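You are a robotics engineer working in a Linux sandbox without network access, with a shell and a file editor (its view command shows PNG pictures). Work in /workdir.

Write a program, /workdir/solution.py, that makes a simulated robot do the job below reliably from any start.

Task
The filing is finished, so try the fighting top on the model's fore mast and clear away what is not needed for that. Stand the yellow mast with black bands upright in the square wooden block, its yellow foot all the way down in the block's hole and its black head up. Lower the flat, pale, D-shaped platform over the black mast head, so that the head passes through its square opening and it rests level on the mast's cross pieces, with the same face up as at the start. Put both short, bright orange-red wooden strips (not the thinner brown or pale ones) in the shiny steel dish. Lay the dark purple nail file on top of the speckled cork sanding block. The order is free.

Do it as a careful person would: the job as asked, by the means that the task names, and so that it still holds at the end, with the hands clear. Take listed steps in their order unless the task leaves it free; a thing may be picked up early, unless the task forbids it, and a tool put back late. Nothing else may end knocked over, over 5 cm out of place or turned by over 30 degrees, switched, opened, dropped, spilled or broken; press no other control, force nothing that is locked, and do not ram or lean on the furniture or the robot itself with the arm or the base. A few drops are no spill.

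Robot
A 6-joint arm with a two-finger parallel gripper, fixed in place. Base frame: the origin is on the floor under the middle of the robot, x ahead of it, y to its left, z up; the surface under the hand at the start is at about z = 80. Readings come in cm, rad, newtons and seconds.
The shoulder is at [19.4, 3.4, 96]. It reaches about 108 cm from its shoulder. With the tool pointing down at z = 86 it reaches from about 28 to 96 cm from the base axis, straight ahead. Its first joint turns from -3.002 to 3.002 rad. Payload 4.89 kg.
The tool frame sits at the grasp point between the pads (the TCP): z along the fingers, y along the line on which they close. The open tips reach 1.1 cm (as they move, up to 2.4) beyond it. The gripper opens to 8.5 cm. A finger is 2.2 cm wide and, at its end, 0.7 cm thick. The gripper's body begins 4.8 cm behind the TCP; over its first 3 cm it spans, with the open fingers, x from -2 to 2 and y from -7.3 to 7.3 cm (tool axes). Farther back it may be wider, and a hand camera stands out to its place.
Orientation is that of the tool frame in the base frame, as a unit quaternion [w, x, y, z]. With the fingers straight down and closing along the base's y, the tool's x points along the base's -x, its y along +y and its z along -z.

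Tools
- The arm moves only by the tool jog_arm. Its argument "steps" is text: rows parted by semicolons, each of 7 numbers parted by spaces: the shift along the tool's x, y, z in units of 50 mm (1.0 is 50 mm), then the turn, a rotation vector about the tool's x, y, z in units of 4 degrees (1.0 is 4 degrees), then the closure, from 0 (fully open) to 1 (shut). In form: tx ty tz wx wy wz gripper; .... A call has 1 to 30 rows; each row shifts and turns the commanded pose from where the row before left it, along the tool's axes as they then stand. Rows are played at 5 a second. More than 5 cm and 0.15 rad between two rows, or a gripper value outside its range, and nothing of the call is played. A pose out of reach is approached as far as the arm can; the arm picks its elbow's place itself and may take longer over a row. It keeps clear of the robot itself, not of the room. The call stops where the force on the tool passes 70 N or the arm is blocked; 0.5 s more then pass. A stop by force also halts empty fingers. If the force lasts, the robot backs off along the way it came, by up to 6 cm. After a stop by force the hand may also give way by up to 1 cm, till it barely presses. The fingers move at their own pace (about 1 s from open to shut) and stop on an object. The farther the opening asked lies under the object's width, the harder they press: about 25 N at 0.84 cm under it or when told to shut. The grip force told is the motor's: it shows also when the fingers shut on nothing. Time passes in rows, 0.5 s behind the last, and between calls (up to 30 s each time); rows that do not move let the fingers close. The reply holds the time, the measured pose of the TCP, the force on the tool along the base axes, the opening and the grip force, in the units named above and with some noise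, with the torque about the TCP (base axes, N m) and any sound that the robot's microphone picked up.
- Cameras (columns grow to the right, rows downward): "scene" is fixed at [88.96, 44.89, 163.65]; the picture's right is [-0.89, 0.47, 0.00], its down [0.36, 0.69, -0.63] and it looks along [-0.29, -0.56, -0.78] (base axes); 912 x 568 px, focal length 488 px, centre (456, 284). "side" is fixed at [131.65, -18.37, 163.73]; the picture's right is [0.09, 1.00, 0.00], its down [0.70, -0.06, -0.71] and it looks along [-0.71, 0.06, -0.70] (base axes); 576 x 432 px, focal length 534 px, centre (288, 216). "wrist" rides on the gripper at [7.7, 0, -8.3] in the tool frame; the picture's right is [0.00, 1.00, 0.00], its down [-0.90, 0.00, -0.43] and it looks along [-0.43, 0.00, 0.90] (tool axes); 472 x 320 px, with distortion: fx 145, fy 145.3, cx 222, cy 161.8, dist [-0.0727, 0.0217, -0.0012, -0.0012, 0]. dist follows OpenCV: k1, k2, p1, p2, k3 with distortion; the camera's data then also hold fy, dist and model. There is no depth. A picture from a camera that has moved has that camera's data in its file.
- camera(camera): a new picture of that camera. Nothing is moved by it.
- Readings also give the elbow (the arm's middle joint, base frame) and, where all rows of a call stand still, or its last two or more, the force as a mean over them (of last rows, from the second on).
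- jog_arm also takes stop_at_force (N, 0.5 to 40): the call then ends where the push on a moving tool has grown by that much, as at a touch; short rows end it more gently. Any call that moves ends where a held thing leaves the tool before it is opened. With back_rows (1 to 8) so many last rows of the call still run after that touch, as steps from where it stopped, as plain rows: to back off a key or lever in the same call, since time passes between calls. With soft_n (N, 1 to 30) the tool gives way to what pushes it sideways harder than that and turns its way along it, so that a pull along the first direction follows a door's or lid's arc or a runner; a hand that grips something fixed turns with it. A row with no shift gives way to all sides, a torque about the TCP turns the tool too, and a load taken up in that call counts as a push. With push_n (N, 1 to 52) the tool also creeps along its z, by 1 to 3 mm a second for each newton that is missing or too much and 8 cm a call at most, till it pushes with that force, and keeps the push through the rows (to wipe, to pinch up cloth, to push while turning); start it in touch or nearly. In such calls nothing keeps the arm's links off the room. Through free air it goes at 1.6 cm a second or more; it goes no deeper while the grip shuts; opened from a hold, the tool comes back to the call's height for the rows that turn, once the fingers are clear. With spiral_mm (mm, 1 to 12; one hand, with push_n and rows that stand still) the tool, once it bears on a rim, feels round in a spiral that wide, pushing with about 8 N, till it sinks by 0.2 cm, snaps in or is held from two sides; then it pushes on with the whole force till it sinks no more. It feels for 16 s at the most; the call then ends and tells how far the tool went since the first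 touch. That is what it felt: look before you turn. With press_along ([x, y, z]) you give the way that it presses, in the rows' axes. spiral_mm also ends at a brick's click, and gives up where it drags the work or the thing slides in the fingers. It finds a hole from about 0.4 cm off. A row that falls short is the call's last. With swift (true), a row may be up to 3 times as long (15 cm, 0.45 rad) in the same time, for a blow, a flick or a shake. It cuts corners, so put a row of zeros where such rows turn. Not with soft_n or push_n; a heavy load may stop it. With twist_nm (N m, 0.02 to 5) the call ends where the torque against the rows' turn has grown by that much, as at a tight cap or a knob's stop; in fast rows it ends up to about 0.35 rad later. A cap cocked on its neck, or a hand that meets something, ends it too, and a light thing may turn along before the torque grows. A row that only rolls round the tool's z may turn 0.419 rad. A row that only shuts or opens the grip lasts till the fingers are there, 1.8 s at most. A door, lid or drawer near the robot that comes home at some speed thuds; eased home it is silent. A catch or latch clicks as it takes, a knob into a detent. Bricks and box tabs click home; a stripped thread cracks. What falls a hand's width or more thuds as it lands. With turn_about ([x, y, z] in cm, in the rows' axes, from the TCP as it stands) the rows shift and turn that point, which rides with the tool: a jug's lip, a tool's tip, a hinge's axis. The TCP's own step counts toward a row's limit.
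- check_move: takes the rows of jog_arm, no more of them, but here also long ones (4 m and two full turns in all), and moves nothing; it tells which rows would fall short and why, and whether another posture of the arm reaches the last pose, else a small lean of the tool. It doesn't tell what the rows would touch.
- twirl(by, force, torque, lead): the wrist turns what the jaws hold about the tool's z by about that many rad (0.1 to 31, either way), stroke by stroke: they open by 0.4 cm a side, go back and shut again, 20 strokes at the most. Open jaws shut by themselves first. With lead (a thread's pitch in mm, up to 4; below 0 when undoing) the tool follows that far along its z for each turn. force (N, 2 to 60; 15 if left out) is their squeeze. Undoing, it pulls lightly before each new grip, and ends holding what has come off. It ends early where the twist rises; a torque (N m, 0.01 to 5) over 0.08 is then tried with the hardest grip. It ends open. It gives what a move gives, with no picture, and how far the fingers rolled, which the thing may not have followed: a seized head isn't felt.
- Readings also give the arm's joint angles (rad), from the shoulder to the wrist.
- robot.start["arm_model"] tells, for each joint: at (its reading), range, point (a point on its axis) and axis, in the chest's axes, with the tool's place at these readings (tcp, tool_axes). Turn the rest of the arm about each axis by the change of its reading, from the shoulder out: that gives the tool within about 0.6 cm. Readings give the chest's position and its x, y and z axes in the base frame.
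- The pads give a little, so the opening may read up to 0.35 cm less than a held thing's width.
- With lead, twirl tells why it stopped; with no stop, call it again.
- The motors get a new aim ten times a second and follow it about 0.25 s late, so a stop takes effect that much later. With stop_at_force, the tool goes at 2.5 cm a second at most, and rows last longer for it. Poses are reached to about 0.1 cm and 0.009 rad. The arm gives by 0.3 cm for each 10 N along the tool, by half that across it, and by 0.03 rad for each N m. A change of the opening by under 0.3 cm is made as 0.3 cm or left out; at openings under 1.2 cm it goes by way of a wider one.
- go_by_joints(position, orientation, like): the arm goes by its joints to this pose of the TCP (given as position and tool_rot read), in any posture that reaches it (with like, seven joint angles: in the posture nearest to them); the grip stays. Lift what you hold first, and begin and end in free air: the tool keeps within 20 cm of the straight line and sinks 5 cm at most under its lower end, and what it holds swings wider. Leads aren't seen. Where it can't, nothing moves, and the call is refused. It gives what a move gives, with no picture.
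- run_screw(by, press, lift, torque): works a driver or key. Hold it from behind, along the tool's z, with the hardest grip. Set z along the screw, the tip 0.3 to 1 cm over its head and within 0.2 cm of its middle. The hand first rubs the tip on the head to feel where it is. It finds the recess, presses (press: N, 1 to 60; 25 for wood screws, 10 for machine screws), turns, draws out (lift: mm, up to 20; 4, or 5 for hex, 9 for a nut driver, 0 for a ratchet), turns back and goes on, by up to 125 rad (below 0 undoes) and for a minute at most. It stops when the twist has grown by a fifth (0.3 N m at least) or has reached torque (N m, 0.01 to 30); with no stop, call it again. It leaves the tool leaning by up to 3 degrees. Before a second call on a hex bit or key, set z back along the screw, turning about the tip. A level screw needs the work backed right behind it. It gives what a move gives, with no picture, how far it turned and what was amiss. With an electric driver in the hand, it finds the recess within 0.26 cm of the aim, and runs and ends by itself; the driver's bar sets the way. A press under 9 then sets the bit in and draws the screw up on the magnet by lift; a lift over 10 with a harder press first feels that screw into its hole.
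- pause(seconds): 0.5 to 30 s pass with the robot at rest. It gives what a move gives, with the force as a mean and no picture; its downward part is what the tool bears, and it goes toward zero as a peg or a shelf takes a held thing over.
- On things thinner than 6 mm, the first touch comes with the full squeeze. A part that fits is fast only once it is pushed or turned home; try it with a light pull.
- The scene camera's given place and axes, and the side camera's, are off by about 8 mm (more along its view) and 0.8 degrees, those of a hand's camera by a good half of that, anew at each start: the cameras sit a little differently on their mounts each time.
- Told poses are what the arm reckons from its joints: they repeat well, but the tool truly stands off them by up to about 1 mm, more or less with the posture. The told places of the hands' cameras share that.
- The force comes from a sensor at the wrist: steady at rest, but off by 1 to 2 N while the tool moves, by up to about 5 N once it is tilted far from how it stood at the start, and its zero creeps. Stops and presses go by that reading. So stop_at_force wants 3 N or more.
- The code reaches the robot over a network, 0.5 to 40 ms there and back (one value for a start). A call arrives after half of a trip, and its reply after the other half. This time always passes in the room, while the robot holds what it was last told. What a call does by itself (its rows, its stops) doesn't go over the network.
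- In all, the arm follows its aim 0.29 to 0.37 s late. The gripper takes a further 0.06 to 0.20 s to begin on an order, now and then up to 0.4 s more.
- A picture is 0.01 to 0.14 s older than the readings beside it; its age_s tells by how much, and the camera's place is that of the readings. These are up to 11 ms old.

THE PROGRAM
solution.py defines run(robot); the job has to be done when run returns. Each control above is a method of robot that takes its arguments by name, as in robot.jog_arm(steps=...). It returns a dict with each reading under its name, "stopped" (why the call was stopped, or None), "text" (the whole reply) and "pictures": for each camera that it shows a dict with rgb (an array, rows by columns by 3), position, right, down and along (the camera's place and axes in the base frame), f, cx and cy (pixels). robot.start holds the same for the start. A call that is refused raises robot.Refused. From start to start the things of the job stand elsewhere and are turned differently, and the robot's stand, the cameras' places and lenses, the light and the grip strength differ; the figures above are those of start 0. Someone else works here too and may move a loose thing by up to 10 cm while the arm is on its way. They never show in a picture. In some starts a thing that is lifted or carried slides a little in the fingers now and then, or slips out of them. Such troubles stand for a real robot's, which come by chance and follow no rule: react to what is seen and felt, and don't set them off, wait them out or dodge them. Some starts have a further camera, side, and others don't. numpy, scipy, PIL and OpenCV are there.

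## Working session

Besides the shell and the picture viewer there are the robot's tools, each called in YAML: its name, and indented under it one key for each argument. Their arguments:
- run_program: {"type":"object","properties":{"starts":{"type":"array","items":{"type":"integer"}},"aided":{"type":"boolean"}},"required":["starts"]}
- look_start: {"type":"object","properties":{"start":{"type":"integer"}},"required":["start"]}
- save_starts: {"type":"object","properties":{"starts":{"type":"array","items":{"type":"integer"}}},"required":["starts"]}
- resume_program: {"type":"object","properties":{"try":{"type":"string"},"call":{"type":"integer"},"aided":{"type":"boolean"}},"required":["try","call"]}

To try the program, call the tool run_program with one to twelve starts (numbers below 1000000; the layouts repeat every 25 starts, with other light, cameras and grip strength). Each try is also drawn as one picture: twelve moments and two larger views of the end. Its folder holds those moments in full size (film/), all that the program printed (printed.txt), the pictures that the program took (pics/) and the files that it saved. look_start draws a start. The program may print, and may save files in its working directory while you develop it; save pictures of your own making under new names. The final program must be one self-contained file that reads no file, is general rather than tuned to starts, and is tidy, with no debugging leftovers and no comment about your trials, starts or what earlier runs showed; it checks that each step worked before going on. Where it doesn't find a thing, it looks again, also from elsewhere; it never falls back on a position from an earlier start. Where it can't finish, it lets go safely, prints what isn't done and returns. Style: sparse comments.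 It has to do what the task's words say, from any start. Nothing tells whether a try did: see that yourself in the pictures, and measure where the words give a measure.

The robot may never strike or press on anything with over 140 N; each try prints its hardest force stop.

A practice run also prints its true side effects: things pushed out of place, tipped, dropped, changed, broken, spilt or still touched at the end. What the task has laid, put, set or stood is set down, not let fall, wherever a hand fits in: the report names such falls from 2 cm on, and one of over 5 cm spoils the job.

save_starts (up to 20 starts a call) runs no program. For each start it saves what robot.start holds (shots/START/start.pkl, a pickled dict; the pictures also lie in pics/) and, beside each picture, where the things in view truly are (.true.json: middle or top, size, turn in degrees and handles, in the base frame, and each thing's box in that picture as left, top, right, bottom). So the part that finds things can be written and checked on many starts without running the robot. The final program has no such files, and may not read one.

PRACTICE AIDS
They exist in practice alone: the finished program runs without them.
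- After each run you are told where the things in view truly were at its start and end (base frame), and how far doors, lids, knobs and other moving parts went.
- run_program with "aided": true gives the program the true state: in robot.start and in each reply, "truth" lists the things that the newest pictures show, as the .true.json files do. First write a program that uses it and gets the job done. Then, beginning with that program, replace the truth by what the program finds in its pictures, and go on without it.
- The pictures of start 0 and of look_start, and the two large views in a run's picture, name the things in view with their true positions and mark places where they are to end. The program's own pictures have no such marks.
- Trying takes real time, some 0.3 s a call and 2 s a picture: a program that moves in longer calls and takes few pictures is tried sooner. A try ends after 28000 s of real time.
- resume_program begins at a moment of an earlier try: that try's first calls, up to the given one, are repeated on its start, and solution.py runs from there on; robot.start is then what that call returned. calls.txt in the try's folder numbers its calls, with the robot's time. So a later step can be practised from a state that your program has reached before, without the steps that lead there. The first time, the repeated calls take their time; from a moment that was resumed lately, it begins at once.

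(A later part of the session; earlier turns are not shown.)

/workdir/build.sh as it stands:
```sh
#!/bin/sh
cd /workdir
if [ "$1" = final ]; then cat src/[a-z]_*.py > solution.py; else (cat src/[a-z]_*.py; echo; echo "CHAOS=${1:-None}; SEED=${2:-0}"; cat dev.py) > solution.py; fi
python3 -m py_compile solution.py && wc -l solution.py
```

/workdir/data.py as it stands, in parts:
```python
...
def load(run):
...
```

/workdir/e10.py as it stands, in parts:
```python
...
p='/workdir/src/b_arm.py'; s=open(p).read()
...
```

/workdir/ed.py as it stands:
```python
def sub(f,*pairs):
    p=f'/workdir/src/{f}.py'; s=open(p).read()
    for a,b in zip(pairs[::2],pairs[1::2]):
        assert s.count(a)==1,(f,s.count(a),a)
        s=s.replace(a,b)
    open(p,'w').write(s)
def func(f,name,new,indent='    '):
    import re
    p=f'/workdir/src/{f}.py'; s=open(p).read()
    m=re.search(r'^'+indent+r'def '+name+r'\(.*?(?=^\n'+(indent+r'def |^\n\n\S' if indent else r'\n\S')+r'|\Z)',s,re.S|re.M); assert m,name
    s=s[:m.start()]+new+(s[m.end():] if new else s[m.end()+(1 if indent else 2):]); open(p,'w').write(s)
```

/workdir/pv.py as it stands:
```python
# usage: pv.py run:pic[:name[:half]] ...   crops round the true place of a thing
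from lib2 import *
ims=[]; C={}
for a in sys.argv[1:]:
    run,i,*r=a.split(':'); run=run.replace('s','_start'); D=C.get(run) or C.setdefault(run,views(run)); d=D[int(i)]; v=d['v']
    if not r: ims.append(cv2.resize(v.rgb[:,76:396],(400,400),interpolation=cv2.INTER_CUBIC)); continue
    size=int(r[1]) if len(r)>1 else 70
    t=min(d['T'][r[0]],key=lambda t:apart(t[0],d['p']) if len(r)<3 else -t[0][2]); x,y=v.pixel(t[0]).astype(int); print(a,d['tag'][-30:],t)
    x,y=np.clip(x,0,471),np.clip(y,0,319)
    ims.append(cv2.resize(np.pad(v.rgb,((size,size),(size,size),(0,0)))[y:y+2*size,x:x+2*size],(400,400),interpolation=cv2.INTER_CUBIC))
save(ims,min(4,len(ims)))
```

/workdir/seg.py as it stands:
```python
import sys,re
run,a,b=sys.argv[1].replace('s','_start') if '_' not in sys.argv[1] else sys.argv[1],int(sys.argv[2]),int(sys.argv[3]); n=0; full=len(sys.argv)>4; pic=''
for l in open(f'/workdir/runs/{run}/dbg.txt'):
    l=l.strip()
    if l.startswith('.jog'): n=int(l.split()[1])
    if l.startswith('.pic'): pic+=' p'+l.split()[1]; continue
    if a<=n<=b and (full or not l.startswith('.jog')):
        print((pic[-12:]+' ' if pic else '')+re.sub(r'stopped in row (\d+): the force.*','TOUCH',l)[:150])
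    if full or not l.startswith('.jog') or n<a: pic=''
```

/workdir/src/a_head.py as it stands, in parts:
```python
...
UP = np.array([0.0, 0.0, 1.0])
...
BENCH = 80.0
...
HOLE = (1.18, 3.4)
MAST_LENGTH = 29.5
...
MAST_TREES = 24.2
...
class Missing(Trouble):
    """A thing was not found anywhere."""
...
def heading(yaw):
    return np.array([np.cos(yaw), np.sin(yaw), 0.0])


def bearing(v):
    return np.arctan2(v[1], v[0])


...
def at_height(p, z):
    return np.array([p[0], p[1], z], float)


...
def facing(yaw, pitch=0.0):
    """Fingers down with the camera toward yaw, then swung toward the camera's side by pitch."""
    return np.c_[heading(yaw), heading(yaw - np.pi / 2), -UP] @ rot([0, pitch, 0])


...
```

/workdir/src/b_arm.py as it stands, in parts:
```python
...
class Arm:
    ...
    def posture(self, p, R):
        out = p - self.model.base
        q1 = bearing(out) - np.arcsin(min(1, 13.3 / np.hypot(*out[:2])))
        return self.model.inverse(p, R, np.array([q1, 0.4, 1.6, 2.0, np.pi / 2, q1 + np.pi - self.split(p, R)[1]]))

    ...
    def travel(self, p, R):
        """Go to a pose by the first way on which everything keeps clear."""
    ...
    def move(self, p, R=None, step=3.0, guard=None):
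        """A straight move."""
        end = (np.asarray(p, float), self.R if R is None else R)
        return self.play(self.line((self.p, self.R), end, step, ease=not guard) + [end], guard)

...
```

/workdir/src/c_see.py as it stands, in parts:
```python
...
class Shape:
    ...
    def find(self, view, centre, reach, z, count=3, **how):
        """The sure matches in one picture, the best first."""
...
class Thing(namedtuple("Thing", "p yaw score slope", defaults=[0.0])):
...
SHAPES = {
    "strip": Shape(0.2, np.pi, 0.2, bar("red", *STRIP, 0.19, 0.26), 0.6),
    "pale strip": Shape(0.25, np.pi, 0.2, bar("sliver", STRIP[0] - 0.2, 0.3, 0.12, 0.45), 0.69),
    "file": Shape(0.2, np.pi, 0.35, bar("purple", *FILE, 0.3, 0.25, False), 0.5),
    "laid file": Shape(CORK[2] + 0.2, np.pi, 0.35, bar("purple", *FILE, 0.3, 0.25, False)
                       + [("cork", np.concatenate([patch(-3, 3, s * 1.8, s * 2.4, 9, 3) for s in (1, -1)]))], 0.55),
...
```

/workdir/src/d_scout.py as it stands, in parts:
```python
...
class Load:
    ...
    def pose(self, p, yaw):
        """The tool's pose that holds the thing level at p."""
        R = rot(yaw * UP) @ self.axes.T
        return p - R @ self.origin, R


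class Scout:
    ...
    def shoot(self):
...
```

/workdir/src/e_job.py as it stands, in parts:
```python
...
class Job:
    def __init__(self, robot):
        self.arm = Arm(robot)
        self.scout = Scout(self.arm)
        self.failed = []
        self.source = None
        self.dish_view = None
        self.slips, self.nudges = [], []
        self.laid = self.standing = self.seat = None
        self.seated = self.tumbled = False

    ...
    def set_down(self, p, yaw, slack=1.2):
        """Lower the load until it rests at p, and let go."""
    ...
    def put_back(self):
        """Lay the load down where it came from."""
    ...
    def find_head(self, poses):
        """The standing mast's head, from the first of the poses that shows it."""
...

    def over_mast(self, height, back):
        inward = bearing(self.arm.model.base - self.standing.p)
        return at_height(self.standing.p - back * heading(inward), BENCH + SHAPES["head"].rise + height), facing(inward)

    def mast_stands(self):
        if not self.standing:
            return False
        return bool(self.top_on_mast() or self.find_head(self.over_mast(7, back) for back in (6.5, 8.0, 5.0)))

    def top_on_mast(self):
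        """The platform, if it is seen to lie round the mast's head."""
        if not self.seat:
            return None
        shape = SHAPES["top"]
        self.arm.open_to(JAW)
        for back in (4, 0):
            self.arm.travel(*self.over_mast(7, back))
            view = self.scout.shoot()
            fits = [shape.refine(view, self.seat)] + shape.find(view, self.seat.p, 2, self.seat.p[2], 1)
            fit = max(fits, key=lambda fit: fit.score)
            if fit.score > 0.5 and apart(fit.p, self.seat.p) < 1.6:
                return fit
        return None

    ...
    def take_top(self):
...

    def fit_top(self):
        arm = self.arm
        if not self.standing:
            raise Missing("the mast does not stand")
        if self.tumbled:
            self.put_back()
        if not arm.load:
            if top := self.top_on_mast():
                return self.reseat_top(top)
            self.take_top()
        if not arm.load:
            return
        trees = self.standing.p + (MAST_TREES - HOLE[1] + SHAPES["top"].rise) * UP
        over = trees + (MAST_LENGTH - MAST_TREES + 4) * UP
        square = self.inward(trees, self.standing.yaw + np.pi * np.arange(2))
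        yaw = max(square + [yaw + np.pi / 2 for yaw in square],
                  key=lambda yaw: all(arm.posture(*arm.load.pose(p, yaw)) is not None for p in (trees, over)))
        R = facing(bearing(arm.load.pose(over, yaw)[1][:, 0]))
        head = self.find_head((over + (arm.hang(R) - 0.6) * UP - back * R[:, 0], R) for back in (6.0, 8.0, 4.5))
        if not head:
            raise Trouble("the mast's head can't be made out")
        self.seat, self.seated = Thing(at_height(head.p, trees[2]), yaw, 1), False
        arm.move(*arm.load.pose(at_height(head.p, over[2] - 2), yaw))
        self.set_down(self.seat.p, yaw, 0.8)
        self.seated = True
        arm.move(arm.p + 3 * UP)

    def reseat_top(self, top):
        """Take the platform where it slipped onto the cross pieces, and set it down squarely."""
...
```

run_program:
  starts: [5,7,10,14]
  aided: true

```text
start 5: the program ran to its end; ended at 1777 s after 867 calls; force stops 0; side effects: fighting top was dropped, not set down; picture: runs/024_start5/film.png
truly, at the start (base frame, cm): fore mast middle [68.7, -4.8, 81.8], turned 45.0 degrees; mast block socket top [49.5, -28.3, 80.8], turned -135.0 degrees; fighting top middle [83.3, -27.1, 80.5], turned -131.0 degrees; mast crosstrees top [62.1, -11.5, 82.6], turned 45.0 degrees; notched trestletree middle [71.9, -52.2, 80.5], turned -84.0 degrees; parts dish top [27.6, -35.6, 81.0], turned 56.0 degrees; notched trestletree middle [71.1, -26.7, 80.5], turned 82.0 degrees; nail file middle [87.0, -23.5, 80.5], turned -57.0 degrees; sanding block middle [80.7, 20.0, 81.5], turned -139.0 degrees
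truly, at the end (base frame, cm): fore mast middle [49.4, -28.2, 95.6], turned -135.0 degrees; mast block socket top [49.5, -28.2, 80.8], turned -135.0 degrees; fighting top middle [54.7, -27.9, 82.8], turned 13.0 degrees; mast crosstrees top [49.4, -28.1, 105.0], turned -135.0 degrees; notched trestletree middle [28.5, -35.1, 81.1], turned -60.0 degrees; parts dish top [27.6, -35.6, 81.0], turned 56.0 degrees; notched trestletree middle [26.5, -35.9, 81.1], turned 120.0 degrees; nail file middle [80.9, 20.5, 83.2], turned 40.0 degrees; sanding block middle [80.7, 20.0, 81.5], turned -139.0 degrees; crosstree middle [92.3, -34.5, 80.4], turned -95.0 degrees; cutting mat middle [87.3, -37.8, 80.1], turned -135.0 degrees; black bottle cap middle [89.4, -22.2, 80.7], turned -135.0 degrees; walnut batten middle [76.3, -28.5, 80.4], turned -174.0 degrees; paper scrap middle [91.5, -21.0, 80.4], its own corners [[90.5, -18.4, 80.3], [87.5, -22.0, 80.3], [93.5, -24.5, 80.4], [94.3, -20.9, 80.6]], 100% lying open; empty zip bag middle [76.1, -36.5, 80.4], its own corners [[79.9, -29.6, 80.4], [67.7, -35.3, 80.4], [71.7, -43.7, 80.4], [83.8, -37.9, 80.4]], 100% lying open; abrasive paper middle [98.6, -27.7, 80.8], its own corners [[100.2, -22.1, 81.1], [93.7, -24.5, 81.2], [100.9, -32.7, 81.3], [104.7, -30.1, 80.3]], 95% lying open
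truly, parts that move: drill switch turns from -12 (shut) to 12 (open) degrees: -12 at the start, -12 to -12 on the way, -12 at the end; drill quill slides from 0 (shut) to 30 (open) mm: -0 at the start, -0 to -0 on the way, -0 at the end; drill chuck turns from 0 (shut) to 360 (open) degrees: 0 at the start, 0 to 0 on the way, 0 at the end; serving bobbin slides from 0 (shut) to 130 (open) mm: 0 at the start, 0 to 0 on the way, 0 at the end
Not done: fit the platform on the mast (no room for the arm)

start 7: the program ran to its end; ended at 391 s after 222 calls; force stops 0; side effects: none; picture: runs/024_start7/film.png
truly, at the start (base frame, cm): fore mast middle [61.7, -4.8, 81.8], turned 45.0 degrees; mast block socket top [42.4, -28.3, 80.8], turned -135.0 degrees; fighting top middle [80.9, -45.4, 80.5], turned -130.0 degrees; mast crosstrees top [55.0, -11.5, 82.6], turned 45.0 degrees; notched trestletree middle [53.5, -48.8, 80.5], turned -138.0 degrees; parts dish top [15.2, -45.6, 81.0], turned 97.0 degrees; notched trestletree middle [70.2, -50.6, 80.5], turned 25.0 degrees; nail file middle [79.9, -23.5, 80.5], turned -57.0 degrees; sanding block middle [74.4, 13.4, 81.5], turned -163.0 degrees; mast holding block middle [42.4, -28.3, 82.1], turned -135.0 degrees; walnut batten middle [69.2, -28.5, 80.4], turned -174.0 degrees; empty zip bag middle [69.1, -36.5, 80.4], its own corners [[72.8, -29.6, 80.4], [60.7, -35.3, 80.4], [64.6, -43.7, 80.4], [76.8, -37.9, 80.4]], 100% lying open; pin vice middle [78.6, -16.3, 81.0], turned -67.0 degrees; glue tube middle [81.6, -17.1, 80.7], turned 174.0 degrees; black bottle cap middle [82.3, -22.2, 80.7], turned -135.0 degrees
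truly, at the end (base frame, cm): fore mast middle [42.4, -28.3, 95.5], turned -135.0 degrees; mast block socket top [42.4, -28.3, 80.8], turned -135.0 degrees; fighting top middle [42.3, -28.2, 105.2], turned -135.0 degrees; mast crosstrees top [42.4, -28.3, 105.0], turned -135.0 degrees; notched trestletree middle [14.1, -45.5, 81.1], turned 100.0 degrees; parts dish top [15.2, -45.6, 81.0], turned 97.0 degrees; notched trestletree middle [16.4, -45.0, 81.1], turned -70.0 degrees; nail file middle [74.9, 14.0, 83.2], turned 16.0 degrees; sanding block middle [74.4, 13.4, 81.5], turned -163.0 degrees; mast holding block middle [42.4, -28.3, 82.1], turned -135.0 degrees; walnut batten middle [69.2, -28.5, 80.4], turned -174.0 degrees; empty zip bag middle [69.1, -36.5, 80.4], its own corners [[72.8, -29.6, 80.4], [60.7, -35.3, 80.4], [64.6, -43.7, 80.4], [76.8, -37.9, 80.4]], 100% lying open; drill switch middle [48.4, -70.0, 97.7], turned to -12.0 degrees (shut -12.0, open 12.0)
truly, parts that move: drill switch turns from -12 (shut) to 12 (open) degrees: -12 at the start, -12 to -12 on the way, -12 at the end; drill quill slides from 0 (shut) to 30 (open) mm: -0 at the start, -0 to -0 on the way, -0 at the end; drill feed lever turns from 0 (shut) to 60 (open) degrees: -0 at the start, -0 to -0 on the way, -0 at the end; drill chuck turns from 0 (shut) to 360 (open) degrees: 0 at the start, 0 to 0 on the way, 0 at the end; serving bobbin slides from 0 (shut) to 130 (open) mm: 0 at the start, 0 to 0 on the way, 0 at the end; serving crank turns from 0 (shut) to 360 (open) degrees: -0 at the start, -0 to -0 on the way, -0 at the end; serving lay shaft turns from 0 (shut) to 360 (open) degrees: -0 at the start, -0 to -0 on the way, -0 at the end
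Done.

start 10: the program ran to its end; ended at 458 s after 258 calls; force stops 0; side effects: none; picture: runs/024_start10/film.png
truly, at the start (base frame, cm): fore mast middle [65.2, -1.3, 81.8], turned 45.0 degrees; mast block socket top [46.0, -24.7, 80.8], turned -135.0 degrees; fighting top middle [83.2, -38.9, 80.5], turned 170.0 degrees; mast crosstrees top [58.5, -7.9, 82.6], turned 45.0 degrees; notched trestletree middle [62.2, -44.9, 80.5], turned 27.0 degrees; parts dish top [21.0, -42.2, 81.0], turned 110.0 degrees; notched trestletree middle [71.4, -17.4, 80.5], turned 11.0 degrees; nail file middle [83.5, -20.0, 80.5], turned -57.0 degrees; sanding block middle [93.1, 21.5, 81.5], turned 77.0 degrees; mast holding block middle [46.0, -24.7, 82.1], turned -135.0 degrees; pin vice middle [82.2, -12.7, 81.0], turned -67.0 degrees; walnut batten middle [72.7, -25.0, 80.4], turned -174.0 degrees; glue tube middle [85.2, -13.6, 80.7], turned 174.0 degrees; black bottle cap middle [85.9, -18.6, 80.7], turned -135.0 degrees; empty zip bag middle [72.6, -32.9, 80.4], its own corners [[76.4, -26.0, 80.4], [64.2, -31.8, 80.4], [68.1, -40.1, 80.4], [80.3, -34.4, 80.4]], 100% lying open; paper scrap middle [87.9, -17.4, 80.4], its own corners [[87.0, -14.8, 80.3], [83.9, -18.5, 80.3], [89.9, -20.9, 80.4], [90.8, -17.3, 80.6]], 100% lying open
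truly, at the end (base frame, cm): fore mast middle [46.0, -24.7, 95.5], turned -135.0 degrees; mast block socket top [46.0, -24.8, 80.8], turned -135.0 degrees; fighting top middle [46.1, -24.7, 105.2], turned -136.0 degrees; mast crosstrees top [46.0, -24.7, 105.0], turned -135.0 degrees; notched trestletree middle [22.2, -41.9, 81.1], turned -70.0 degrees; parts dish top [21.0, -42.2, 81.0], turned 110.0 degrees; notched trestletree middle [20.1, -42.8, 81.1], turned -70.0 degrees; nail file middle [93.1, 21.2, 83.2], turned -103.0 degrees; sanding block middle [93.1, 21.5, 81.5], turned 77.0 degrees; mast holding block middle [46.0, -24.8, 82.1], turned -135.0 degrees; walnut batten middle [72.7, -25.0, 80.4], turned -174.0 degrees; empty zip bag middle [72.6, -32.9, 80.4], its own corners [[76.4, -26.0, 80.4], [64.2, -31.8, 80.4], [68.1, -40.1, 80.4], [80.3, -34.4, 80.4]], 100% lying open; drill switch middle [51.9, -66.5, 97.7], turned to -12.0 degrees (shut -12.0, open 12.0)
truly, parts that move: drill switch turns from -12 (shut) to 12 (open) degrees: -12 at the start, -12 to -12 on the way, -12 at the end; drill quill slides from 0 (shut) to 30 (open) mm: -0 at the start, -0 to -0 on the way, -0 at the end; drill feed lever turns from 0 (shut) to 60 (open) degrees: -0 at the start, -0 to -0 on the way, -0 at the end; drill chuck turns from 0 (shut) to 360 (open) degrees: 0 at the start, 0 to 0 on the way, 0 at the end; serving lay shaft turns from 0 (shut) to 360 (open) degrees: -0 at the start, -0 to -0 on the way, -0 at the end; serving crank turns from 0 (shut) to 360 (open) degrees: -0 at the start, -0 to -0 on the way, -0 at the end; serving bobbin slides from 0 (shut) to 130 (open) mm: 0 at the start, 0 to 0 on the way, 0 at the end
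Done.

start 14: the program ran to its end; ended at 457 s after 234 calls; force stops 0; side effects: none; picture: runs/024_start14/film.png
truly, at the start (base frame, cm): fore mast middle [58.1, -1.3, 81.8], turned 45.0 degrees; mast block socket top [38.9, -24.7, 80.8], turned -135.0 degrees; fighting top middle [74.8, -43.3, 80.5], turned -70.0 degrees; mast crosstrees top [51.4, -8.0, 82.6], turned 45.0 degrees; notched trestletree middle [58.8, -48.2, 80.5], turned -42.0 degrees; parts dish top [18.5, -49.2, 81.0], turned 16.0 degrees; notched trestletree middle [70.9, -24.0, 80.5], turned 125.0 degrees; nail file middle [76.4, -20.0, 80.5], turned -57.0 degrees; sanding block middle [77.8, 8.5, 81.5], turned 1.0 degrees; mast holding block middle [38.9, -24.7, 82.1], turned -135.0 degrees; empty zip bag middle [65.5, -32.9, 80.4], its own corners [[69.3, -26.0, 80.4], [57.1, -31.8, 80.4], [61.1, -40.1, 80.4], [73.2, -34.4, 80.4]], 100% lying open; walnut batten middle [65.7, -25.0, 80.4], turned -174.0 degrees; drill switch middle [44.8, -66.5, 97.7], turned to -12.0 degrees (shut -12.0, open 12.0); cotton rag middle [34.8, -55.7, 80.1], its own corners [[33.3, -46.5, 80.1], [33.2, -46.7, 80.3], [43.6, -57.5, 80.2], [43.7, -57.3, 80.1]], 52% lying open; cutting mat middle [76.7, -34.3, 80.1], turned -135.0 degrees; drill quill middle [46.0, -70.0, 95.1], slid to -0.0 (shut 0.0, open 3.0)
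truly, at the end (base frame, cm): fore mast middle [38.9, -24.7, 95.5], turned -135.0 degrees; mast block socket top [38.9, -24.7, 80.8], turned -135.0 degrees; fighting top middle [38.7, -24.7, 105.2], turned 45.0 degrees; mast crosstrees top [38.9, -24.7, 105.0], turned -135.0 degrees; notched trestletree middle [19.3, -48.3, 81.1], turned -50.0 degrees; parts dish top [18.5, -49.2, 81.0], turned 16.0 degrees; notched trestletree middle [17.6, -50.0, 81.1], turned 140.0 degrees; nail file middle [77.8, 8.3, 83.2], turned 0.0 degrees; sanding block middle [77.8, 8.5, 81.5], turned 1.0 degrees; mast holding block middle [38.9, -24.7, 82.1], turned -135.0 degrees; walnut batten middle [65.7, -25.0, 80.4], turned -174.0 degrees; empty zip bag middle [65.5, -32.9, 80.4], its own corners [[69.3, -26.0, 80.4], [57.1, -31.8, 80.4], [61.1, -40.2, 80.4], [73.2, -34.4, 80.4]], 100% lying open; drill switch middle [44.8, -66.5, 97.7], turned to -12.0 degrees (shut -12.0, open 12.0)
truly, parts that move: drill switch turns from -12 (shut) to 12 (open) degrees: -12 at the start, -12 to -12 on the way, -12 at the end; drill quill slides from 0 (shut) to 30 (open) mm: -0 at the start, -0 to -0 on the way, -0 at the end; drill feed lever turns from 0 (shut) to 60 (open) degrees: -0 at the start, -0 to -0 on the way, -0 at the end; drill chuck turns from 0 (shut) to 360 (open) degrees: 0 at the start, 0 to 0 on the way, 0 at the end; serving lay shaft turns from 0 (shut) to 360 (open) degrees: -0 at the start, -0 to -0 on the way, -0 at the end; serving crank turns from 0 (shut) to 360 (open) degrees: -0 at the start, -0 to -0 on the way, -0 at the end; serving bobbin slides from 0 (shut) to 130 (open) mm: 0 at the start, 0 to 0 on the way, 0 at the end
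Done.
```

```bash
cd /workdir && for s in 5 7 10 14; do echo "== $s"; grep -E "FORCED|MOVED top|rim_shows|turn_top|draw_top|reseat|!!" runs/024_start$s/dbg.txt | cut -c1-110 | head -22; done
```

```text
== 5
   !! confirm Trouble the orange strip is not where it was
   ~MOVED top [75.8 -9.  80.2] -136.0 0
  ~FORCED top [53.86, -32.41, 116.77]
 !! find_head Dropped it slipped out of the fingers
  ~MOVED top [ 54.7 -27.9  82.8] 13.0 102
 = rim_shows  True
  !! choose_grasp Blocked the platform is out of reach
 > draw_top_clear  #202 t362
  !! draw Blocked no room for the arm
 !! inspect Blocked no room for the arm
  !! choose_grasp Blocked the platform is out of reach
 > draw_top_clear  #267 t491
  !! draw Blocked no room for the arm
  !! choose_grasp Blocked the platform is out of reach
 > draw_top_clear  #281 t519
  !! draw Blocked no room for the arm
  !! choose_grasp Blocked the platform is out of reach
 > draw_top_clear  #301 t562
  !! draw Blocked no room for the arm
  !! choose_grasp Blocked the platform is out of reach
 > draw_top_clear  #335 t637
  !! draw Blocked no room for the arm
== 7
   ~MOVED top [ 61.6 -49.7  80.5] -136.0 0
  ~FORCED top [50.3, -36.46, 110.4]
 !! find_head Dropped it slipped out of the fingers
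  ~MOVED top [ 53.2 -39.5  80.5] -132.0 0
 = rim_shows  True
  ~FORCED top [47.38, -33.05, 115.97]
 !! find_head Dropped it slipped out of the fingers
  ~MOVED top [ 50.2 -36.6  80.5] -139.0 0
 = rim_shows  True
  ~MOVED top [ 42.3 -28.2 105.2] -135.0 0
== 10
 !! pick Dropped it slipped out of the fingers
   ~MOVED top [ 73.2 -45.5  80.5] -134.0 0
  ~FORCED top [52.73, -30.79, 113.57]
 !! find_head Dropped it slipped out of the fingers
  ~MOVED top [ 57.1 -34.   80.5] -134.0 0
 = rim_shows  True
  ~FORCED top [53.58, -31.39, 111.67]
 !! find_head Dropped it slipped out of the fingers
  ~MOVED top [ 55.8 -33.2  80.5] -143.0 0
 = rim_shows  True
 !! set_down Dropped it slipped out of the fingers
  ~MOVED top [ 45.4 -25.  105.2] -141.0 0
 > reseat_top  #224 t402
  ~MOVED top [ 46.1 -24.7 105.2] -136.0 0
== 14
  ~FORCED top [43.02, -28.88, 116.3]
 !! find_head Dropped it slipped out of the fingers
  ~MOVED top [ 43.4 -39.   80.5] -173.0 0
 = rim_shows  True
  ~FORCED top [43.04, -28.94, 116.69]
 !! find_head Dropped it slipped out of the fingers
  ~MOVED top [60.7 -8.7 80.2] -35.0 0
 = rim_shows  True
  ~MOVED top [ 38.7 -24.7 105.2] 45.0 0
```

```bash
cd /workdir && cat > e17.py <<'E'
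from ed import *
func('e_job','find_head','''    def find_head(self):
        above = at_height(self.standing.p, BENCH + SHAPES["head"].rise)
        for back in (6.5, 8.0, 5.0):
            with suppress(Blocked):
                if found := SHAPES["head"].find(self.look_down_mast(back), above, 3, above[2]):
                    return found[0]
        return None
''')
func('e_job','over_mast','''    def look_down_mast(self, back):
        inward = bearing(self.arm.model.base - self.standing.p)
        self.arm.travel(at_height(self.standing.p - back * heading(inward), BENCH + SHAPES["head"].rise + 7), facing(inward))
        return self.scout.shoot()
''')
func('e_job','mast_stands','''    def mast_stands(self):
        return bool(self.standing and (self.top_on_mast() or self.find_head()))
''')
sub('e_job','''            self.arm.travel(*self.over_mast(7, back))
            view = self.scout.shoot()
''','''            view = self.look_down_mast(back)
''','''        self.laid = self.standing = self.seat = None''','''        self.laid = self.standing = self.head = self.seat = None''')
func('e_job','fit_top','''    def fit_top(self):
        arm = self.arm
        if self.tumbled:
            self.put_back()
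        if not arm.load:
            if top := self.top_on_mast():
                return self.reseat_top(top)
            self.head = self.standing and self.find_head()
            if not self.head:
                raise Missing("the mast does not stand")
            self.take_top()
        if not arm.load:
            return None
        trees = at_height(self.head.p, self.standing.p[2] + MAST_TREES - HOLE[1] + SHAPES["top"].rise)
        height = MAST_LENGTH - MAST_TREES + 3.5
        square = self.inward(trees, self.standing.yaw + np.pi * np.arange(2))
        yaw = max(square + [yaw + np.pi / 2 for yaw in square],
                  key=lambda yaw: all(arm.posture(*arm.load.pose(trees + z * UP, yaw)) is not None for z in (0, height)))
        self.seat, self.seated = Thing(trees, yaw, 1), False
        arm.travel(*arm.load.pose(trees + height * UP, yaw))
        self.scout.shoot()
        self.set_down(trees, yaw, 0.8)
        self.seated = True
        return arm.move(arm.p + 2 * UP)
''')
E
python3 -W ignore e17.py; sed -n '/def find_head/,/def top_fitted/p' src/e_job.py; python3 -W ignore pv.py 024s5:38 024s5:39 024s5:40 024s5:41 >/dev/null; grep -n -B12 -A3 "rim_shows" runs/024_start5/dbg.txt | head -24 | cut -c1-120
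```

```text
    def find_head(self):
        above = at_height(self.standing.p, BENCH + SHAPES["head"].rise)
        for back in (6.5, 8.0, 5.0):
            with suppress(Blocked):
                if found := SHAPES["head"].find(self.look_down_mast(back), above, 3, above[2]):
                    return found[0]
        return None

    def look_down_mast(self, back):
        inward = bearing(self.arm.model.base - self.standing.p)
        self.arm.travel(at_height(self.standing.p - back * heading(inward), BENCH + SHAPES["head"].rise + 7), facing(inward))
        return self.scout.shoot()

    def mast_stands(self):
        return bool(self.standing and (self.top_on_mast() or self.find_head()))

    def top_on_mast(self):
        """The platform, if it is seen to lie round the mast's head."""
        if not self.seat:
            return None
        shape = SHAPES["top"]
        self.arm.open_to(JAW)
        for back in (4, 0):
            view = self.look_down_mast(back)
            fits = [shape.refine(view, self.seat)] + shape.find(view, self.seat.p, 2, self.seat.p[2], 1)
            fit = max(fits, key=lambda fit: fit.score)
            if fit.score > 0.5 and apart(fit.p, self.seat.p) < 1.6:
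                return fit
        return None

    def top_fitted(self):
315-.jog 197 1  t 351.9 [53.83, -32.37, 120.77] F [0.2, 0.0, -0.5] w 8.51 
316-= top_fitted  False
317-> fit_top  #197 t352
318- > put_back  #197 t352
319- = top_on_mast  None
320-  .jog 198 30  t 358.7 [59.83, -31.71, 97.34] F [-0.3, -0.2, 0.1] w 8.51 
321-  .jog 199 1  t 359.6 [59.83, -31.71, 97.36] F [-0.1, -0.1, -0.4] w 8.51 
322-  .pic 41
323-  ~MOVED top [ 54.7 -27.9  82.8] 13.0 102
324-  .jog 201 6  t 361.6 [57.71, -26.03, 97.35] F [-0.6, -0.7, -0.9] w 8.51 
325-  .pic 42
326- = inspect top ([ 53.  -28.4  80.2] 12.4 s0.71 ERR [-1.77 -0.13] -0.6, )
327: = rim_shows  True
328- > pick top #202 t362
329-  !! choose_grasp Blocked the platform is out of reach
330- > draw_top_clear  #202 t362
```

```bash
cd /workdir && cat > e18.py <<'E'
from ed import *
sub('e_job','''        self.scout.shoot()
        self.set_down(trees''','''        self.scout.shoot()  # shows whether it has slid in the fingers
        self.set_down(trees''')
E
python3 -W ignore e18.py; ./build.sh "dict(top=(2,-6,-1))" 5
```

```text
1737 solution.py
```

run_program:
  starts: [5,1,8,12]
  aided: true

```text
start 5: the program ran to its end; ended at 607 s after 337 calls; force stops 0; side effects: fighting top was dropped, not set down; picture: runs/025_start5/film.png
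truly, at the start (base frame, cm): fore mast middle [68.7, -4.8, 81.8], turned 45.0 degrees; mast block socket top [49.5, -28.3, 80.8], turned -135.0 degrees; fighting top middle [83.3, -27.1, 80.5], turned -131.0 degrees; mast crosstrees top [62.1, -11.5, 82.6], turned 45.0 degrees; notched trestletree middle [71.9, -52.2, 80.5], turned -84.0 degrees; parts dish top [27.6, -35.6, 81.0], turned 56.0 degrees; notched trestletree middle [71.1, -26.7, 80.5], turned 82.0 degrees; nail file middle [87.0, -23.5, 80.5], turned -57.0 degrees; sanding block middle [80.7, 20.0, 81.5], turned -139.0 degrees
truly, at the end (base frame, cm): fore mast middle [49.6, -28.1, 95.5], turned -137.0 degrees; mast block socket top [49.6, -28.1, 80.8], turned -136.0 degrees; fighting top middle [49.5, -27.9, 105.2], turned 45.0 degrees; mast crosstrees top [49.6, -28.1, 105.0], turned -137.0 degrees; notched trestletree middle [28.7, -34.9, 81.1], turned -60.0 degrees; parts dish top [27.6, -35.6, 81.0], turned 56.0 degrees; notched trestletree middle [26.5, -35.7, 81.1], turned 120.0 degrees; nail file middle [80.8, 20.5, 83.2], turned 40.0 degrees; sanding block middle [80.7, 20.0, 81.5], turned -139.0 degrees; mast holding block middle [49.6, -28.1, 82.1], turned -136.0 degrees; walnut batten middle [76.3, -28.5, 80.4], turned -174.0 degrees; empty zip bag middle [76.1, -36.5, 80.4], its own corners [[79.9, -29.6, 80.4], [67.7, -35.3, 80.4], [71.7, -43.7, 80.4], [83.9, -37.9, 80.4]], 100% lying open; drill switch middle [55.5, -70.0, 97.7], turned to -12.0 degrees (shut -12.0, open 12.0); steel parts dish middle [27.6, -35.6, 81.5], turned 56.0 degrees
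truly, parts that move: drill switch turns from -12 (shut) to 12 (open) degrees: -12 at the start, -12 to -12 on the way, -12 at the end; drill quill slides from 0 (shut) to 30 (open) mm: -0 at the start, -0 to -0 on the way, -0 at the end; drill chuck turns from 0 (shut) to 360 (open) degrees: 0 at the start, 0 to 0 on the way, 0 at the end
Done.

start 1: the program ran to its end; ended at 745 s after 425 calls; force stops 0; side effects: none; picture: runs/025_start1/film.png
truly, at the start (base frame, cm): fore mast middle [61.7, -4.8, 81.8], turned 45.0 degrees; mast block socket top [42.4, -28.3, 80.8], turned -135.0 degrees; fighting top middle [76.2, -27.1, 80.5], turned -131.0 degrees; mast crosstrees top [55.0, -11.5, 82.6], turned 45.0 degrees; notched trestletree middle [77.4, -44.6, 80.5], turned 80.0 degrees; parts dish top [15.0, -41.7, 81.0], turned 88.0 degrees; notched trestletree middle [79.7, -34.1, 80.5], turned 122.0 degrees; nail file middle [80.0, -23.5, 80.5], turned -57.0 degrees; sanding block middle [80.6, 8.4, 81.5], turned -65.0 degrees; mast holding block middle [42.4, -28.3, 82.1], turned -135.0 degrees; pin vice middle [78.6, -16.3, 81.0], turned -67.0 degrees; walnut batten middle [69.2, -28.5, 80.4], turned -174.0 degrees; glue tube cap middle [81.8, -15.2, 81.0], turned 174.0 degrees; glue tube middle [81.6, -17.1, 80.7], turned 174.0 degrees; black bottle cap middle [82.3, -22.2, 80.7], turned -135.0 degrees; marker cap middle [87.1, -12.6, 80.7], turned 111.0 degrees
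truly, at the end (base frame, cm): fore mast middle [42.4, -28.3, 95.5], turned -135.0 degrees; mast block socket top [42.4, -28.3, 80.8], turned -135.0 degrees; fighting top middle [42.4, -28.1, 105.2], turned -136.0 degrees; mast crosstrees top [42.4, -28.3, 105.0], turned -135.0 degrees; notched trestletree middle [13.7, -42.0, 81.1], turned 100.0 degrees; parts dish top [15.0, -41.7, 81.0], turned 88.0 degrees; notched trestletree middle [16.3, -41.8, 81.1], turned 100.0 degrees; nail file middle [80.3, 8.3, 83.2], turned -64.0 degrees; sanding block middle [80.6, 8.4, 81.5], turned -65.0 degrees; mast holding block middle [42.4, -28.3, 82.1], turned -135.0 degrees; walnut batten middle [69.2, -28.5, 80.4], turned -174.0 degrees; drill switch middle [48.4, -70.0, 97.7], turned to -12.0 degrees (shut -12.0, open 12.0); empty zip bag middle [69.1, -36.5, 80.4], its own corners [[72.8, -29.6, 80.4], [60.7, -35.3, 80.4], [64.6, -43.7, 80.4], [76.8, -37.9, 80.4]], 100% lying open
truly, parts that move: drill switch turns from -12 (shut) to 12 (open) degrees: -12 at the start, -12 to -12 on the way, -12 at the end; drill quill slides from 0 (shut) to 30 (open) mm: -0 at the start, -0 to -0 on the way, -0 at the end; drill chuck turns from 0 (shut) to 360 (open) degrees: 0 at the start, 0 to 0 on the way, 0 at the end; serving lay shaft turns from 0 (shut) to 360 (open) degrees: -0 at the start, -0 to -0 on the way, -0 at the end; serving bobbin slides from 0 (shut) to 130 (open) mm: 0 at the start, 0 to 0 on the way, 0 at the end
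Done.

start 8: the program ran to its end; ended at 1120 s after 675 calls; force stops 0; side effects: fighting top was dropped, not set down; picture: runs/025_start8/film.png
truly, at the start (base frame, cm): fore mast middle [61.7, -4.8, 81.8], turned 45.0 degrees; mast block socket top [42.4, -28.3, 80.8], turned -135.0 degrees; fighting top middle [76.2, -27.1, 80.5], turned -131.0 degrees; mast crosstrees top [55.0, -11.5, 82.6], turned 45.0 degrees; notched trestletree middle [70.2, -54.4, 80.5], turned 175.0 degrees; parts dish top [17.7, -56.4, 81.0], turned -110.0 degrees; notched trestletree middle [82.0, -41.4, 80.5], turned -151.0 degrees; nail file middle [79.9, -23.5, 80.5], turned -57.0 degrees; sanding block middle [80.3, 19.8, 81.5], turned 173.0 degrees
truly, at the end (base frame, cm): fore mast middle [42.6, -28.3, 95.6], turned -135.0 degrees; mast block socket top [42.4, -28.3, 80.8], turned -135.0 degrees; fighting top middle [48.0, -23.7, 80.2], turned -137.0 degrees; mast crosstrees top [42.6, -28.3, 105.0], turned -135.0 degrees; notched trestletree middle [18.7, -55.9, 81.1], turned 110.0 degrees; parts dish top [17.7, -56.4, 81.0], turned -110.0 degrees; notched trestletree middle [16.4, -56.4, 81.1], turned 100.0 degrees; nail file middle [80.5, 19.8, 83.2], turned -6.0 degrees; sanding block middle [80.3, 19.8, 81.5], turned 173.0 degrees; crosstree middle [85.2, -34.5, 80.4], turned -95.0 degrees; abrasive paper middle [91.5, -27.7, 80.8], its own corners [[93.2, -22.1, 81.1], [86.7, -24.5, 81.2], [93.8, -32.7, 81.3], [97.6, -30.2, 80.3]], 95% lying open; cutting mat middle [80.3, -37.8, 80.1], turned -135.0 degrees; short walnut batten middle [88.2, -43.0, 80.4], turned -127.0 degrees; toothed wooden rack middle [95.1, -25.4, 80.4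], turned 119.0 degrees; narrow lime strip middle [87.6, -21.8, 80.4], turned 106.0 degrees; black bottle cap middle [82.3, -22.2, 80.7], turned -135.0 degrees
truly, parts that move: drill switch turns from -12 (shut) to 12 (open) degrees: -12 at the start, -12 to -12 on the way, -12 at the end; drill quill slides from 0 (shut) to 30 (open) mm: -0 at the start, -0 to -0 on the way, -0 at the end; drill feed lever turns from 0 (shut) to 60 (open) degrees: -0 at the start, -0 to -0 on the way, -0 at the end; drill chuck turns from 0 (shut) to 360 (open) degrees: 0 at the start, 0 to 0 on the way, 0 at the end; serving bobbin slides from 0 (shut) to 130 (open) mm: 0 at the start, 0 to 0 on the way, 0 at the end; serving lay shaft turns from 0 (shut) to 360 (open) degrees: -0 at the start, -0 to -0 on the way, -0 at the end; serving crank turns from 0 (shut) to 360 (open) degrees: -0 at the start, -0 to -0 on the way, -0 at the end; sanding disc turns from 0 (shut) to 360 (open) degrees: 0 at the start, 0 to 0 on the way, 0 at the end
Not done: fit the platform on the mast (no room for the arm)

start 12: the program ran to its end; ended at 1257 s after 729 calls; force stops 0; side effects: fighting top was dropped, not set down; picture: runs/025_start12/film.png
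truly, at the start (base frame, cm): fore mast middle [61.7, -4.8, 81.8], turned 45.0 degrees; mast block socket top [42.4, -28.3, 80.8], turned -135.0 degrees; fighting top middle [77.2, -26.9, 80.5], turned 34.0 degrees; mast crosstrees top [55.0, -11.5, 82.6], turned 45.0 degrees; notched trestletree middle [66.5, -48.9, 80.5], turned 119.0 degrees; parts dish top [21.0, -51.1, 81.0], turned -144.0 degrees; notched trestletree middle [74.4, -45.7, 80.5], turned 178.0 degrees; nail file middle [79.9, -23.5, 80.5], turned -57.0 degrees; sanding block middle [89.6, 12.8, 81.5], turned 160.0 degrees
truly, at the end (base frame, cm): fore mast middle [42.5, -28.2, 95.6], turned -135.0 degrees; mast block socket top [42.4, -28.3, 80.8], turned -135.0 degrees; fighting top middle [59.1, -29.8, 80.5], turned -38.0 degrees; mast crosstrees top [42.6, -28.1, 105.0], turned -135.0 degrees; notched trestletree middle [19.9, -51.4, 81.1], turned 111.0 degrees; parts dish top [21.0, -51.1, 81.0], turned -144.0 degrees; notched trestletree middle [22.4, -51.2, 81.1], turned 110.0 degrees; nail file middle [89.5, 12.8, 83.2], turned 160.0 degrees; sanding block middle [89.6, 12.8, 81.5], turned 160.0 degrees; crosstree middle [85.2, -34.5, 80.4], turned -95.0 degrees; abrasive paper middle [91.5, -27.7, 80.8], its own corners [[93.2, -22.1, 81.1], [86.7, -24.5, 81.2], [93.8, -32.7, 81.3], [97.6, -30.2, 80.3]], 95% lying open; cutting mat middle [80.3, -37.8, 80.1], turned -135.0 degrees; short walnut batten middle [88.2, -43.0, 80.4], turned -127.0 degrees; black bottle cap middle [82.3, -22.2, 80.7], turned -135.0 degrees; narrow lime strip middle [87.6, -21.8, 80.4], turned 106.0 degrees; paper scrap middle [84.4, -21.0, 80.4], its own corners [[83.5, -18.4, 80.3], [80.4, -22.0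, 80.3], [86.4, -24.5, 80.4], [87.2, -20.9, 80.6]], 100% lying open
truly, parts that move: drill switch turns from -12 (shut) to 12 (open) degrees: -12 at the start, -12 to -12 on the way, -12 at the end; drill quill slides from 0 (shut) to 30 (open) mm: -0 at the start, -0 to -0 on the way, -0 at the end; drill feed lever turns from 0 (shut) to 60 (open) degrees: -0 at the start, -0 to -0 on the way, -0 at the end; drill chuck turns from 0 (shut) to 360 (open) degrees: 0 at the start, 0 to 0 on the way, 0 at the end; serving lay shaft turns from 0 (shut) to 360 (open) degrees: -0 at the start, -0 to -0 on the way, -0 at the end; serving crank turns from 0 (shut) to 360 (open) degrees: -0 at the start, -0 to -0 on the way, -0 at the end
Not done: fit the platform on the mast (no room for the arm)
```

```bash
cd /workdir; for s in 5 1 8 12; do echo "== $s"; grep -E "FORCED|MOVED top|rim_shows|turn_top|draw_top|reseat|!!|top_on_mast  \[" runs/025_start$s/dbg.txt | cut -c1-110 | head -24; done
```

```text
== 5
   ~MOVED top [75.7 -8.9 80.2] -136.0 0
 ~FORCED top [49.98, -28.52, 117.3]
!! fit_top Dropped it slipped out of the fingers
  ~MOVED top [79.1 -5.  80.2] 23.0 180
 = rim_shows  False
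 > turn_top_over  #222 t403
   ~MOVED top [ 61.3 -17.2  80.2] -91.0 180
  ~MOVED top [ 64.9 -17.3  80.2] -91.0 0
 = rim_shows  True
 ~FORCED top [50.71, -27.86, 116.89]
!! fit_top Dropped it slipped out of the fingers
  ~MOVED top [ 70.  -28.6  80.5] 10.0 0
 = rim_shows  True
  ~MOVED top [ 49.5 -27.9 105.2] 45.0 0
 = top_on_mast  [ 49.59 -27.88 105.2 ] 45.1 s0.81
 = top_on_mast  [ 49.59 -27.84 105.2 ] 45.0 s0.79
 = top_on_mast  [ 49.58 -27.87 105.2 ] 45.3 s0.82
== 1
   !! confirm Trouble the orange strip is not where it was
 ~FORCED top [42.02, -28.35, 116.68]
!! fit_top Dropped it slipped out of the fingers
  ~MOVED top [ 58.7 -13.3  80.2] 47.0 180
 = rim_shows  False
 > turn_top_over  #206 t381
  !! park Blocked no free place for the platform
 = rim_shows  False
 > turn_top_over  #241 t438
  !! park Blocked no free place for the platform
 = rim_shows  False
 > turn_top_over  #276 t494
  !! park Blocked no free place for the platform
 = rim_shows  False
 > turn_top_over  #311 t552
  !! park Blocked no free place for the platform
 = rim_shows  False
 > turn_top_over  #346 t608
  !! park Blocked no free place for the platform
 = rim_shows  True
 ~FORCED top [43.41, -27.98, 116.86]
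!! fit_top Dropped it slipped out of the fingers
  ~MOVED top [ 52.6 -22.5  80.2] -102.0 0
 = rim_shows  True
== 8
 ~FORCED top [42.73, -27.34, 116.63]
!! fit_top Dropped it slipped out of the fingers
  ~MOVED top [ 48.  -23.7  80.2] -137.0 0
 = rim_shows  True
  !! choose_grasp Blocked the platform is out of reach
 > draw_top_clear  #172 t306
  !! draw Blocked no room for the arm
  !! choose_grasp Blocked the platform is out of reach
 > draw_top_clear  #193 t340
  !! draw Blocked no room for the arm
  !! choose_grasp Blocked the platform is out of reach
 > draw_top_clear  #214 t374
  !! draw Blocked no room for the arm
  !! choose_grasp Blocked the platform is out of reach
 > draw_top_clear  #235 t408
  !! draw Blocked no room for the arm
  !! choose_grasp Blocked the platform is out of reach
 > draw_top_clear  #256 t442
  !! draw Blocked no room for the arm
  !! choose_grasp Blocked the platform is out of reach
 > draw_top_clear  #277 t476
  !! draw Blocked no room for the arm
  !! choose_grasp Blocked the platform is out of reach
 > draw_top_clear  #298 t509
== 12
!! clear_strip Dropped it slipped out of the fingers
 !! come_to_block Dropped it slipped out of the fingers
 ~FORCED top [42.92, -27.74, 116.85]
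!! fit_top Dropped it slipped out of the fingers
  ~MOVED top [ 59.1 -29.8  80.5] -38.0 0
 = rim_shows  True
  !! choose_grasp Blocked the platform is out of reach
 > draw_top_clear  #226 t408
  !! draw Blocked no room for the arm
  !! choose_grasp Blocked the platform is out of reach
 > draw_top_clear  #247 t443
  !! draw Blocked no room for the arm
  !! choose_grasp Blocked the platform is out of reach
 > draw_top_clear  #268 t479
  !! draw Blocked no room for the arm
  !! choose_grasp Blocked the platform is out of reach
 > draw_top_clear  #289 t514
  !! draw Blocked no room for the arm
  !! choose_grasp Blocked the platform is out of reach
 > draw_top_clear  #310 t549
  !! draw Blocked no room for the arm
  !! choose_grasp Blocked the platform is out of reach
 > draw_top_clear  #331 t585
  !! draw Blocked no room for the arm
```

```bash
cd /workdir && python3 seg.py 025s5 222 312 f | grep -v -E "^\.jog [0-9]+ (1|2)  t" | cut -c1-130; ls runs/025_start5 runs/021_start0; cat runs/021_start0/printed.txt | head -3
```

```text
> turn_top_over  #222 t403
> park  #222 t403
.jog 223 30  t 410.2 [62.0, -17.2, 87.16] F [-0.1, 0.7, 0.5] w 5.63
> set_down  #224 t411
.jog 226 6 4.0 t 414.1 [61.99, -17.2, 82.77] F [-0.2, 0.8, 0.9] w 5.63
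.jog 227 19 3.0 t 416.3 [61.98, -17.23, 82.18] F [0.2, 0.3, 1.3] w 5.63 TOUCH
.jog 231 8  t 421.9 [61.39, -17.18, 91.17] F [-0.2, 0.2, -0.3] w 8.51
 p55 ~MOVED top [ 61.3 -17.2  80.2] -91.0 180
= inspect top ([ 61.44 -17.17  80.2 ] 269.1 s0.86 ERR [-0.03  0.14] 0.1, )
> pick top #232 t422
= choose_grasp top Grasp[0.   1.57 1.05 5.7  6.8  0.  ]
> grip top #232 t422
.jog 234 30  t 430.1 [61.41, -12.16, 90.0] F [0.4, 1.4, 1.1] w 6.84
.jog 235 11  t 432.9 [60.61, -17.12, 86.76] F [0.6, 1.0, 1.1] w 6.84
.jog 236 6 4 t 434.8 [60.57, -17.14, 84.33] F [0.2, 0.7, 1.5] w 6.84
 p56 = confirm top [ 61.33 -17.17  80.2 ] 269.4 s0.97 ERR [-0.03  0.03] 0.4
.jog 239 6 4.0 t 437.7 [60.48, -17.12, 82.4] F [0.3, 0.2, 0.6] w 6.84
.jog 240 16 3.0 t 440.2 [60.54, -17.13, 81.73] F [0.2, 0.7, 2.0] w 6.84 TOUCH
.jog 244 19  t 448.4 [63.39, -17.19, 87.26] F [-0.8, -1.6, -1.4] w 5.63
.jog 245 7 4.0 t 450.4 [63.4, -17.18, 85.0] F [-1.2, -1.7, -1.0] w 5.63
.jog 246 17 3.0 t 453.7 [63.48, -17.2, 83.98] F [-1.0, -1.9, -0.5] w 5.63 TOUCH
.jog 248 6  t 456.9 [67.71, -17.17, 88.28] F [-1.3, -2.1, -1.4] w 8.51
= top_fitted  False
> fit_top  #249 t458
> put_back  #249 t458
.jog 251 30  t 465.4 [54.82, -27.93, 116.76] F [0.1, -0.1, -0.2] w 8.51
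.jog 252 7  t 467.4 [53.1, -30.43, 116.81] F [0.2, 0.1, 0.1] w 8.51
 p57 ~MOVED top [ 64.9 -17.3  80.2] -91.0 0
.jog 254 5  t 469.1 [49.71, -28.29, 116.72] F [0.0, -0.1, 0.2] w 8.51
 p58 = top_on_mast  None
.jog 256 5  t 470.9 [55.14, -31.8, 116.74] F [-0.1, 0.6, 0.0] w 8.51
 p59 = find_head  [ 49.66 -28.03 109.8 ] 0.0 s0.95 ERR [0.06 0.17] -44.0
.jog 258 14  t 474.4 [61.63, -17.18, 91.12] F [0.1, 0.4, 0.8] w 8.51
 p60 = inspect top ([ 65.11 -17.25  80.2 ] 269.2 s0.83 ERR [-0.06  0.21] 0.2, )
= rim_shows  True
> pick top #259 t474
= choose_grasp top Grasp[0.   4.71 0.7  5.7  6.8  1.4 ]
> grip top #259 t474
.jog 261 11  t 478.7 [65.43, -17.23, 86.93] F [-0.9, -1.3, -0.7] w 6.84
.jog 262 6 4 t 480.5 [65.46, -17.22, 84.45] F [-0.6, -1.3, -1.0] w 6.84
 p61 = confirm top [ 65.08 -17.22  80.2 ] 269.5 s0.96 ERR [-0.08  0.18] 0.5
.jog 265 6 4.0 t 483.5 [65.46, -17.22, 82.56] F [-1.0, -1.3, -0.7] w 6.84
.jog 266 16 3.0 t 485.8 [65.46, -17.21, 81.96] F [-0.8, -1.5, -0.5] w 6.84 TOUCH
~FORCED top [50.71, -27.86, 116.89]
.jog 271 23  t 497.2 [50.71, -27.86, 116.89] F [-0.1, -1.8, -0.2] w 0.0 the held thing left the tool
!! fit_top Dropped it slipped out of the fingers
.jog 273 5  t 500.5 [50.72, -27.83, 120.86] F [-0.5, -1.6, -0.5] w 6.51
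= top_fitted  False
> fit_top  #274 t502
> put_back  #274 t502
.jog 276 9  t 505.0 [52.89, -30.45, 116.79] F [-0.4, 0.1, 0.4] w 8.51
 p62 ~MOVED top [ 70.  -28.6  80.5] 10.0 0
.jog 278 5  t 506.8 [49.56, -28.3, 116.82] F [0.0, -0.2, 0.2] w 8.51
 p63 = top_on_mast  None
.jog 280 5  t 508.5 [55.05, -31.8, 116.76] F [-0.2, 0.3, 0.3] w 8.51
 p64 = find_head  [ 49.62 -27.99 109.8 ] 0.0 s0.95 ERR [0.02 0.11] -43.0
.jog 282 20  t 513.4 [53.62, -20.2, 97.38] F [-0.8, 0.3, 0.2] w 8.51
 p65 = inspect top None
> sweep  #283 t513
= sweep  ()
= leads top [79. -5.] 0.89 | [ 24. -18.] 0.41 | [46. -2.] 0.39 | [ 80. -63.] 0.39 | [ 37. -72.] 0.30
.jog 284 11  t 517.5 [79.18, -4.89, 91.2] F [-0.5, -0.5, 0.2] w 8.51
 p66 = inspect top None
.jog 286 18  t 521.9 [23.55, -18.31, 91.23] F [0.0, 0.5, 0.1] w 8.51
 p67 = inspect top None
> sweep  #287 t522
.jog 288 21  t 527.0 [87.45, 6.53, 102.22] F [-0.3, -0.4, 0.0] w 8.51
 p68 .jog 290 12  t 530.1 [67.84, -19.56, 102.17] F [-0.2, 0.3, -0.3] w 8.51
 p69 .jog 292 25  t 535.9 [41.97, -44.47, 102.26] F [-0.3, -0.2, 0.3] w 8.51
 p70 .jog 294 11  t 538.8 [71.55, -49.26, 98.18] F [-0.7, 0.4, 0.2] w 8.51
 p71 .jog 296 9  t 541.2 [86.5, -31.51, 98.17] F [-0.3, -0.1, 0.2] w 8.51
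 p72 = sweep  (, , , )
= leads top [ 70. -28.] 0.95 | [ 80. -63.] 0.44 | [66. 15.] 0.40 | [ 29. -18.] 0.37 | [ 37. -73.] 0.30
.jog 298 8  t 544.8 [69.99, -28.48, 91.42] F [0.3, 0.1, 0.6] w 8.51
 p73 = inspect top ([ 70.05 -28.51  80.5 ] 10.0 s0.94 ERR [0.06 0.08] 0.0, )
= rim_shows  True
> pick top #299 t545
= choose_grasp top Grasp[0.   1.57 0.7  5.7  6.8  1.4 ]
> grip top #299 t545
.jog 301 10  t 548.9 [69.98, -28.82, 87.18] F [0.4, -1.1, 0.9] w 6.8
.jog 302 6 4 t 550.7 [70.06, -28.77, 84.71] F [0.1, -0.9, 0.7] w 6.8
 p74 = confirm top [ 70.09 -28.55  80.5 ] 10.0 s0.99 ERR [0.09 0.03] 0.0
.jog 305 6 4.0 t 553.6 [70.06, -28.82, 82.82] F [0.1, -0.9, 0.9] w 6.8
.jog 306 16 3.0 t 556.0 [70.08, -28.84, 82.26] F [0.2, -0.9, 1.7] w 6.84 TOUCH
.jog 310 9  t 562.3 [62.05, -20.56, 90.01] F [0.8, -1.3, 0.3] w 5.63
.jog 311 20  t 567.1 [49.75, -28.21, 115.98] F [-0.3, -1.2, 0.1] w 5.63
 p75 ~held top err [-0.01 -0.02  0.08] tilt 0 yaw 45.0
> set_down  #312 t567
runs/021_start0:
cal.pkl
calls.txt
dbg.txt
film
film.png
log.pkl
pics
printed.txt
solution.py

runs/025_start5:
cal.pkl
calls.txt
dbg.txt
film
film.png
log.pkl
pics
printed.txt
solution.py
```

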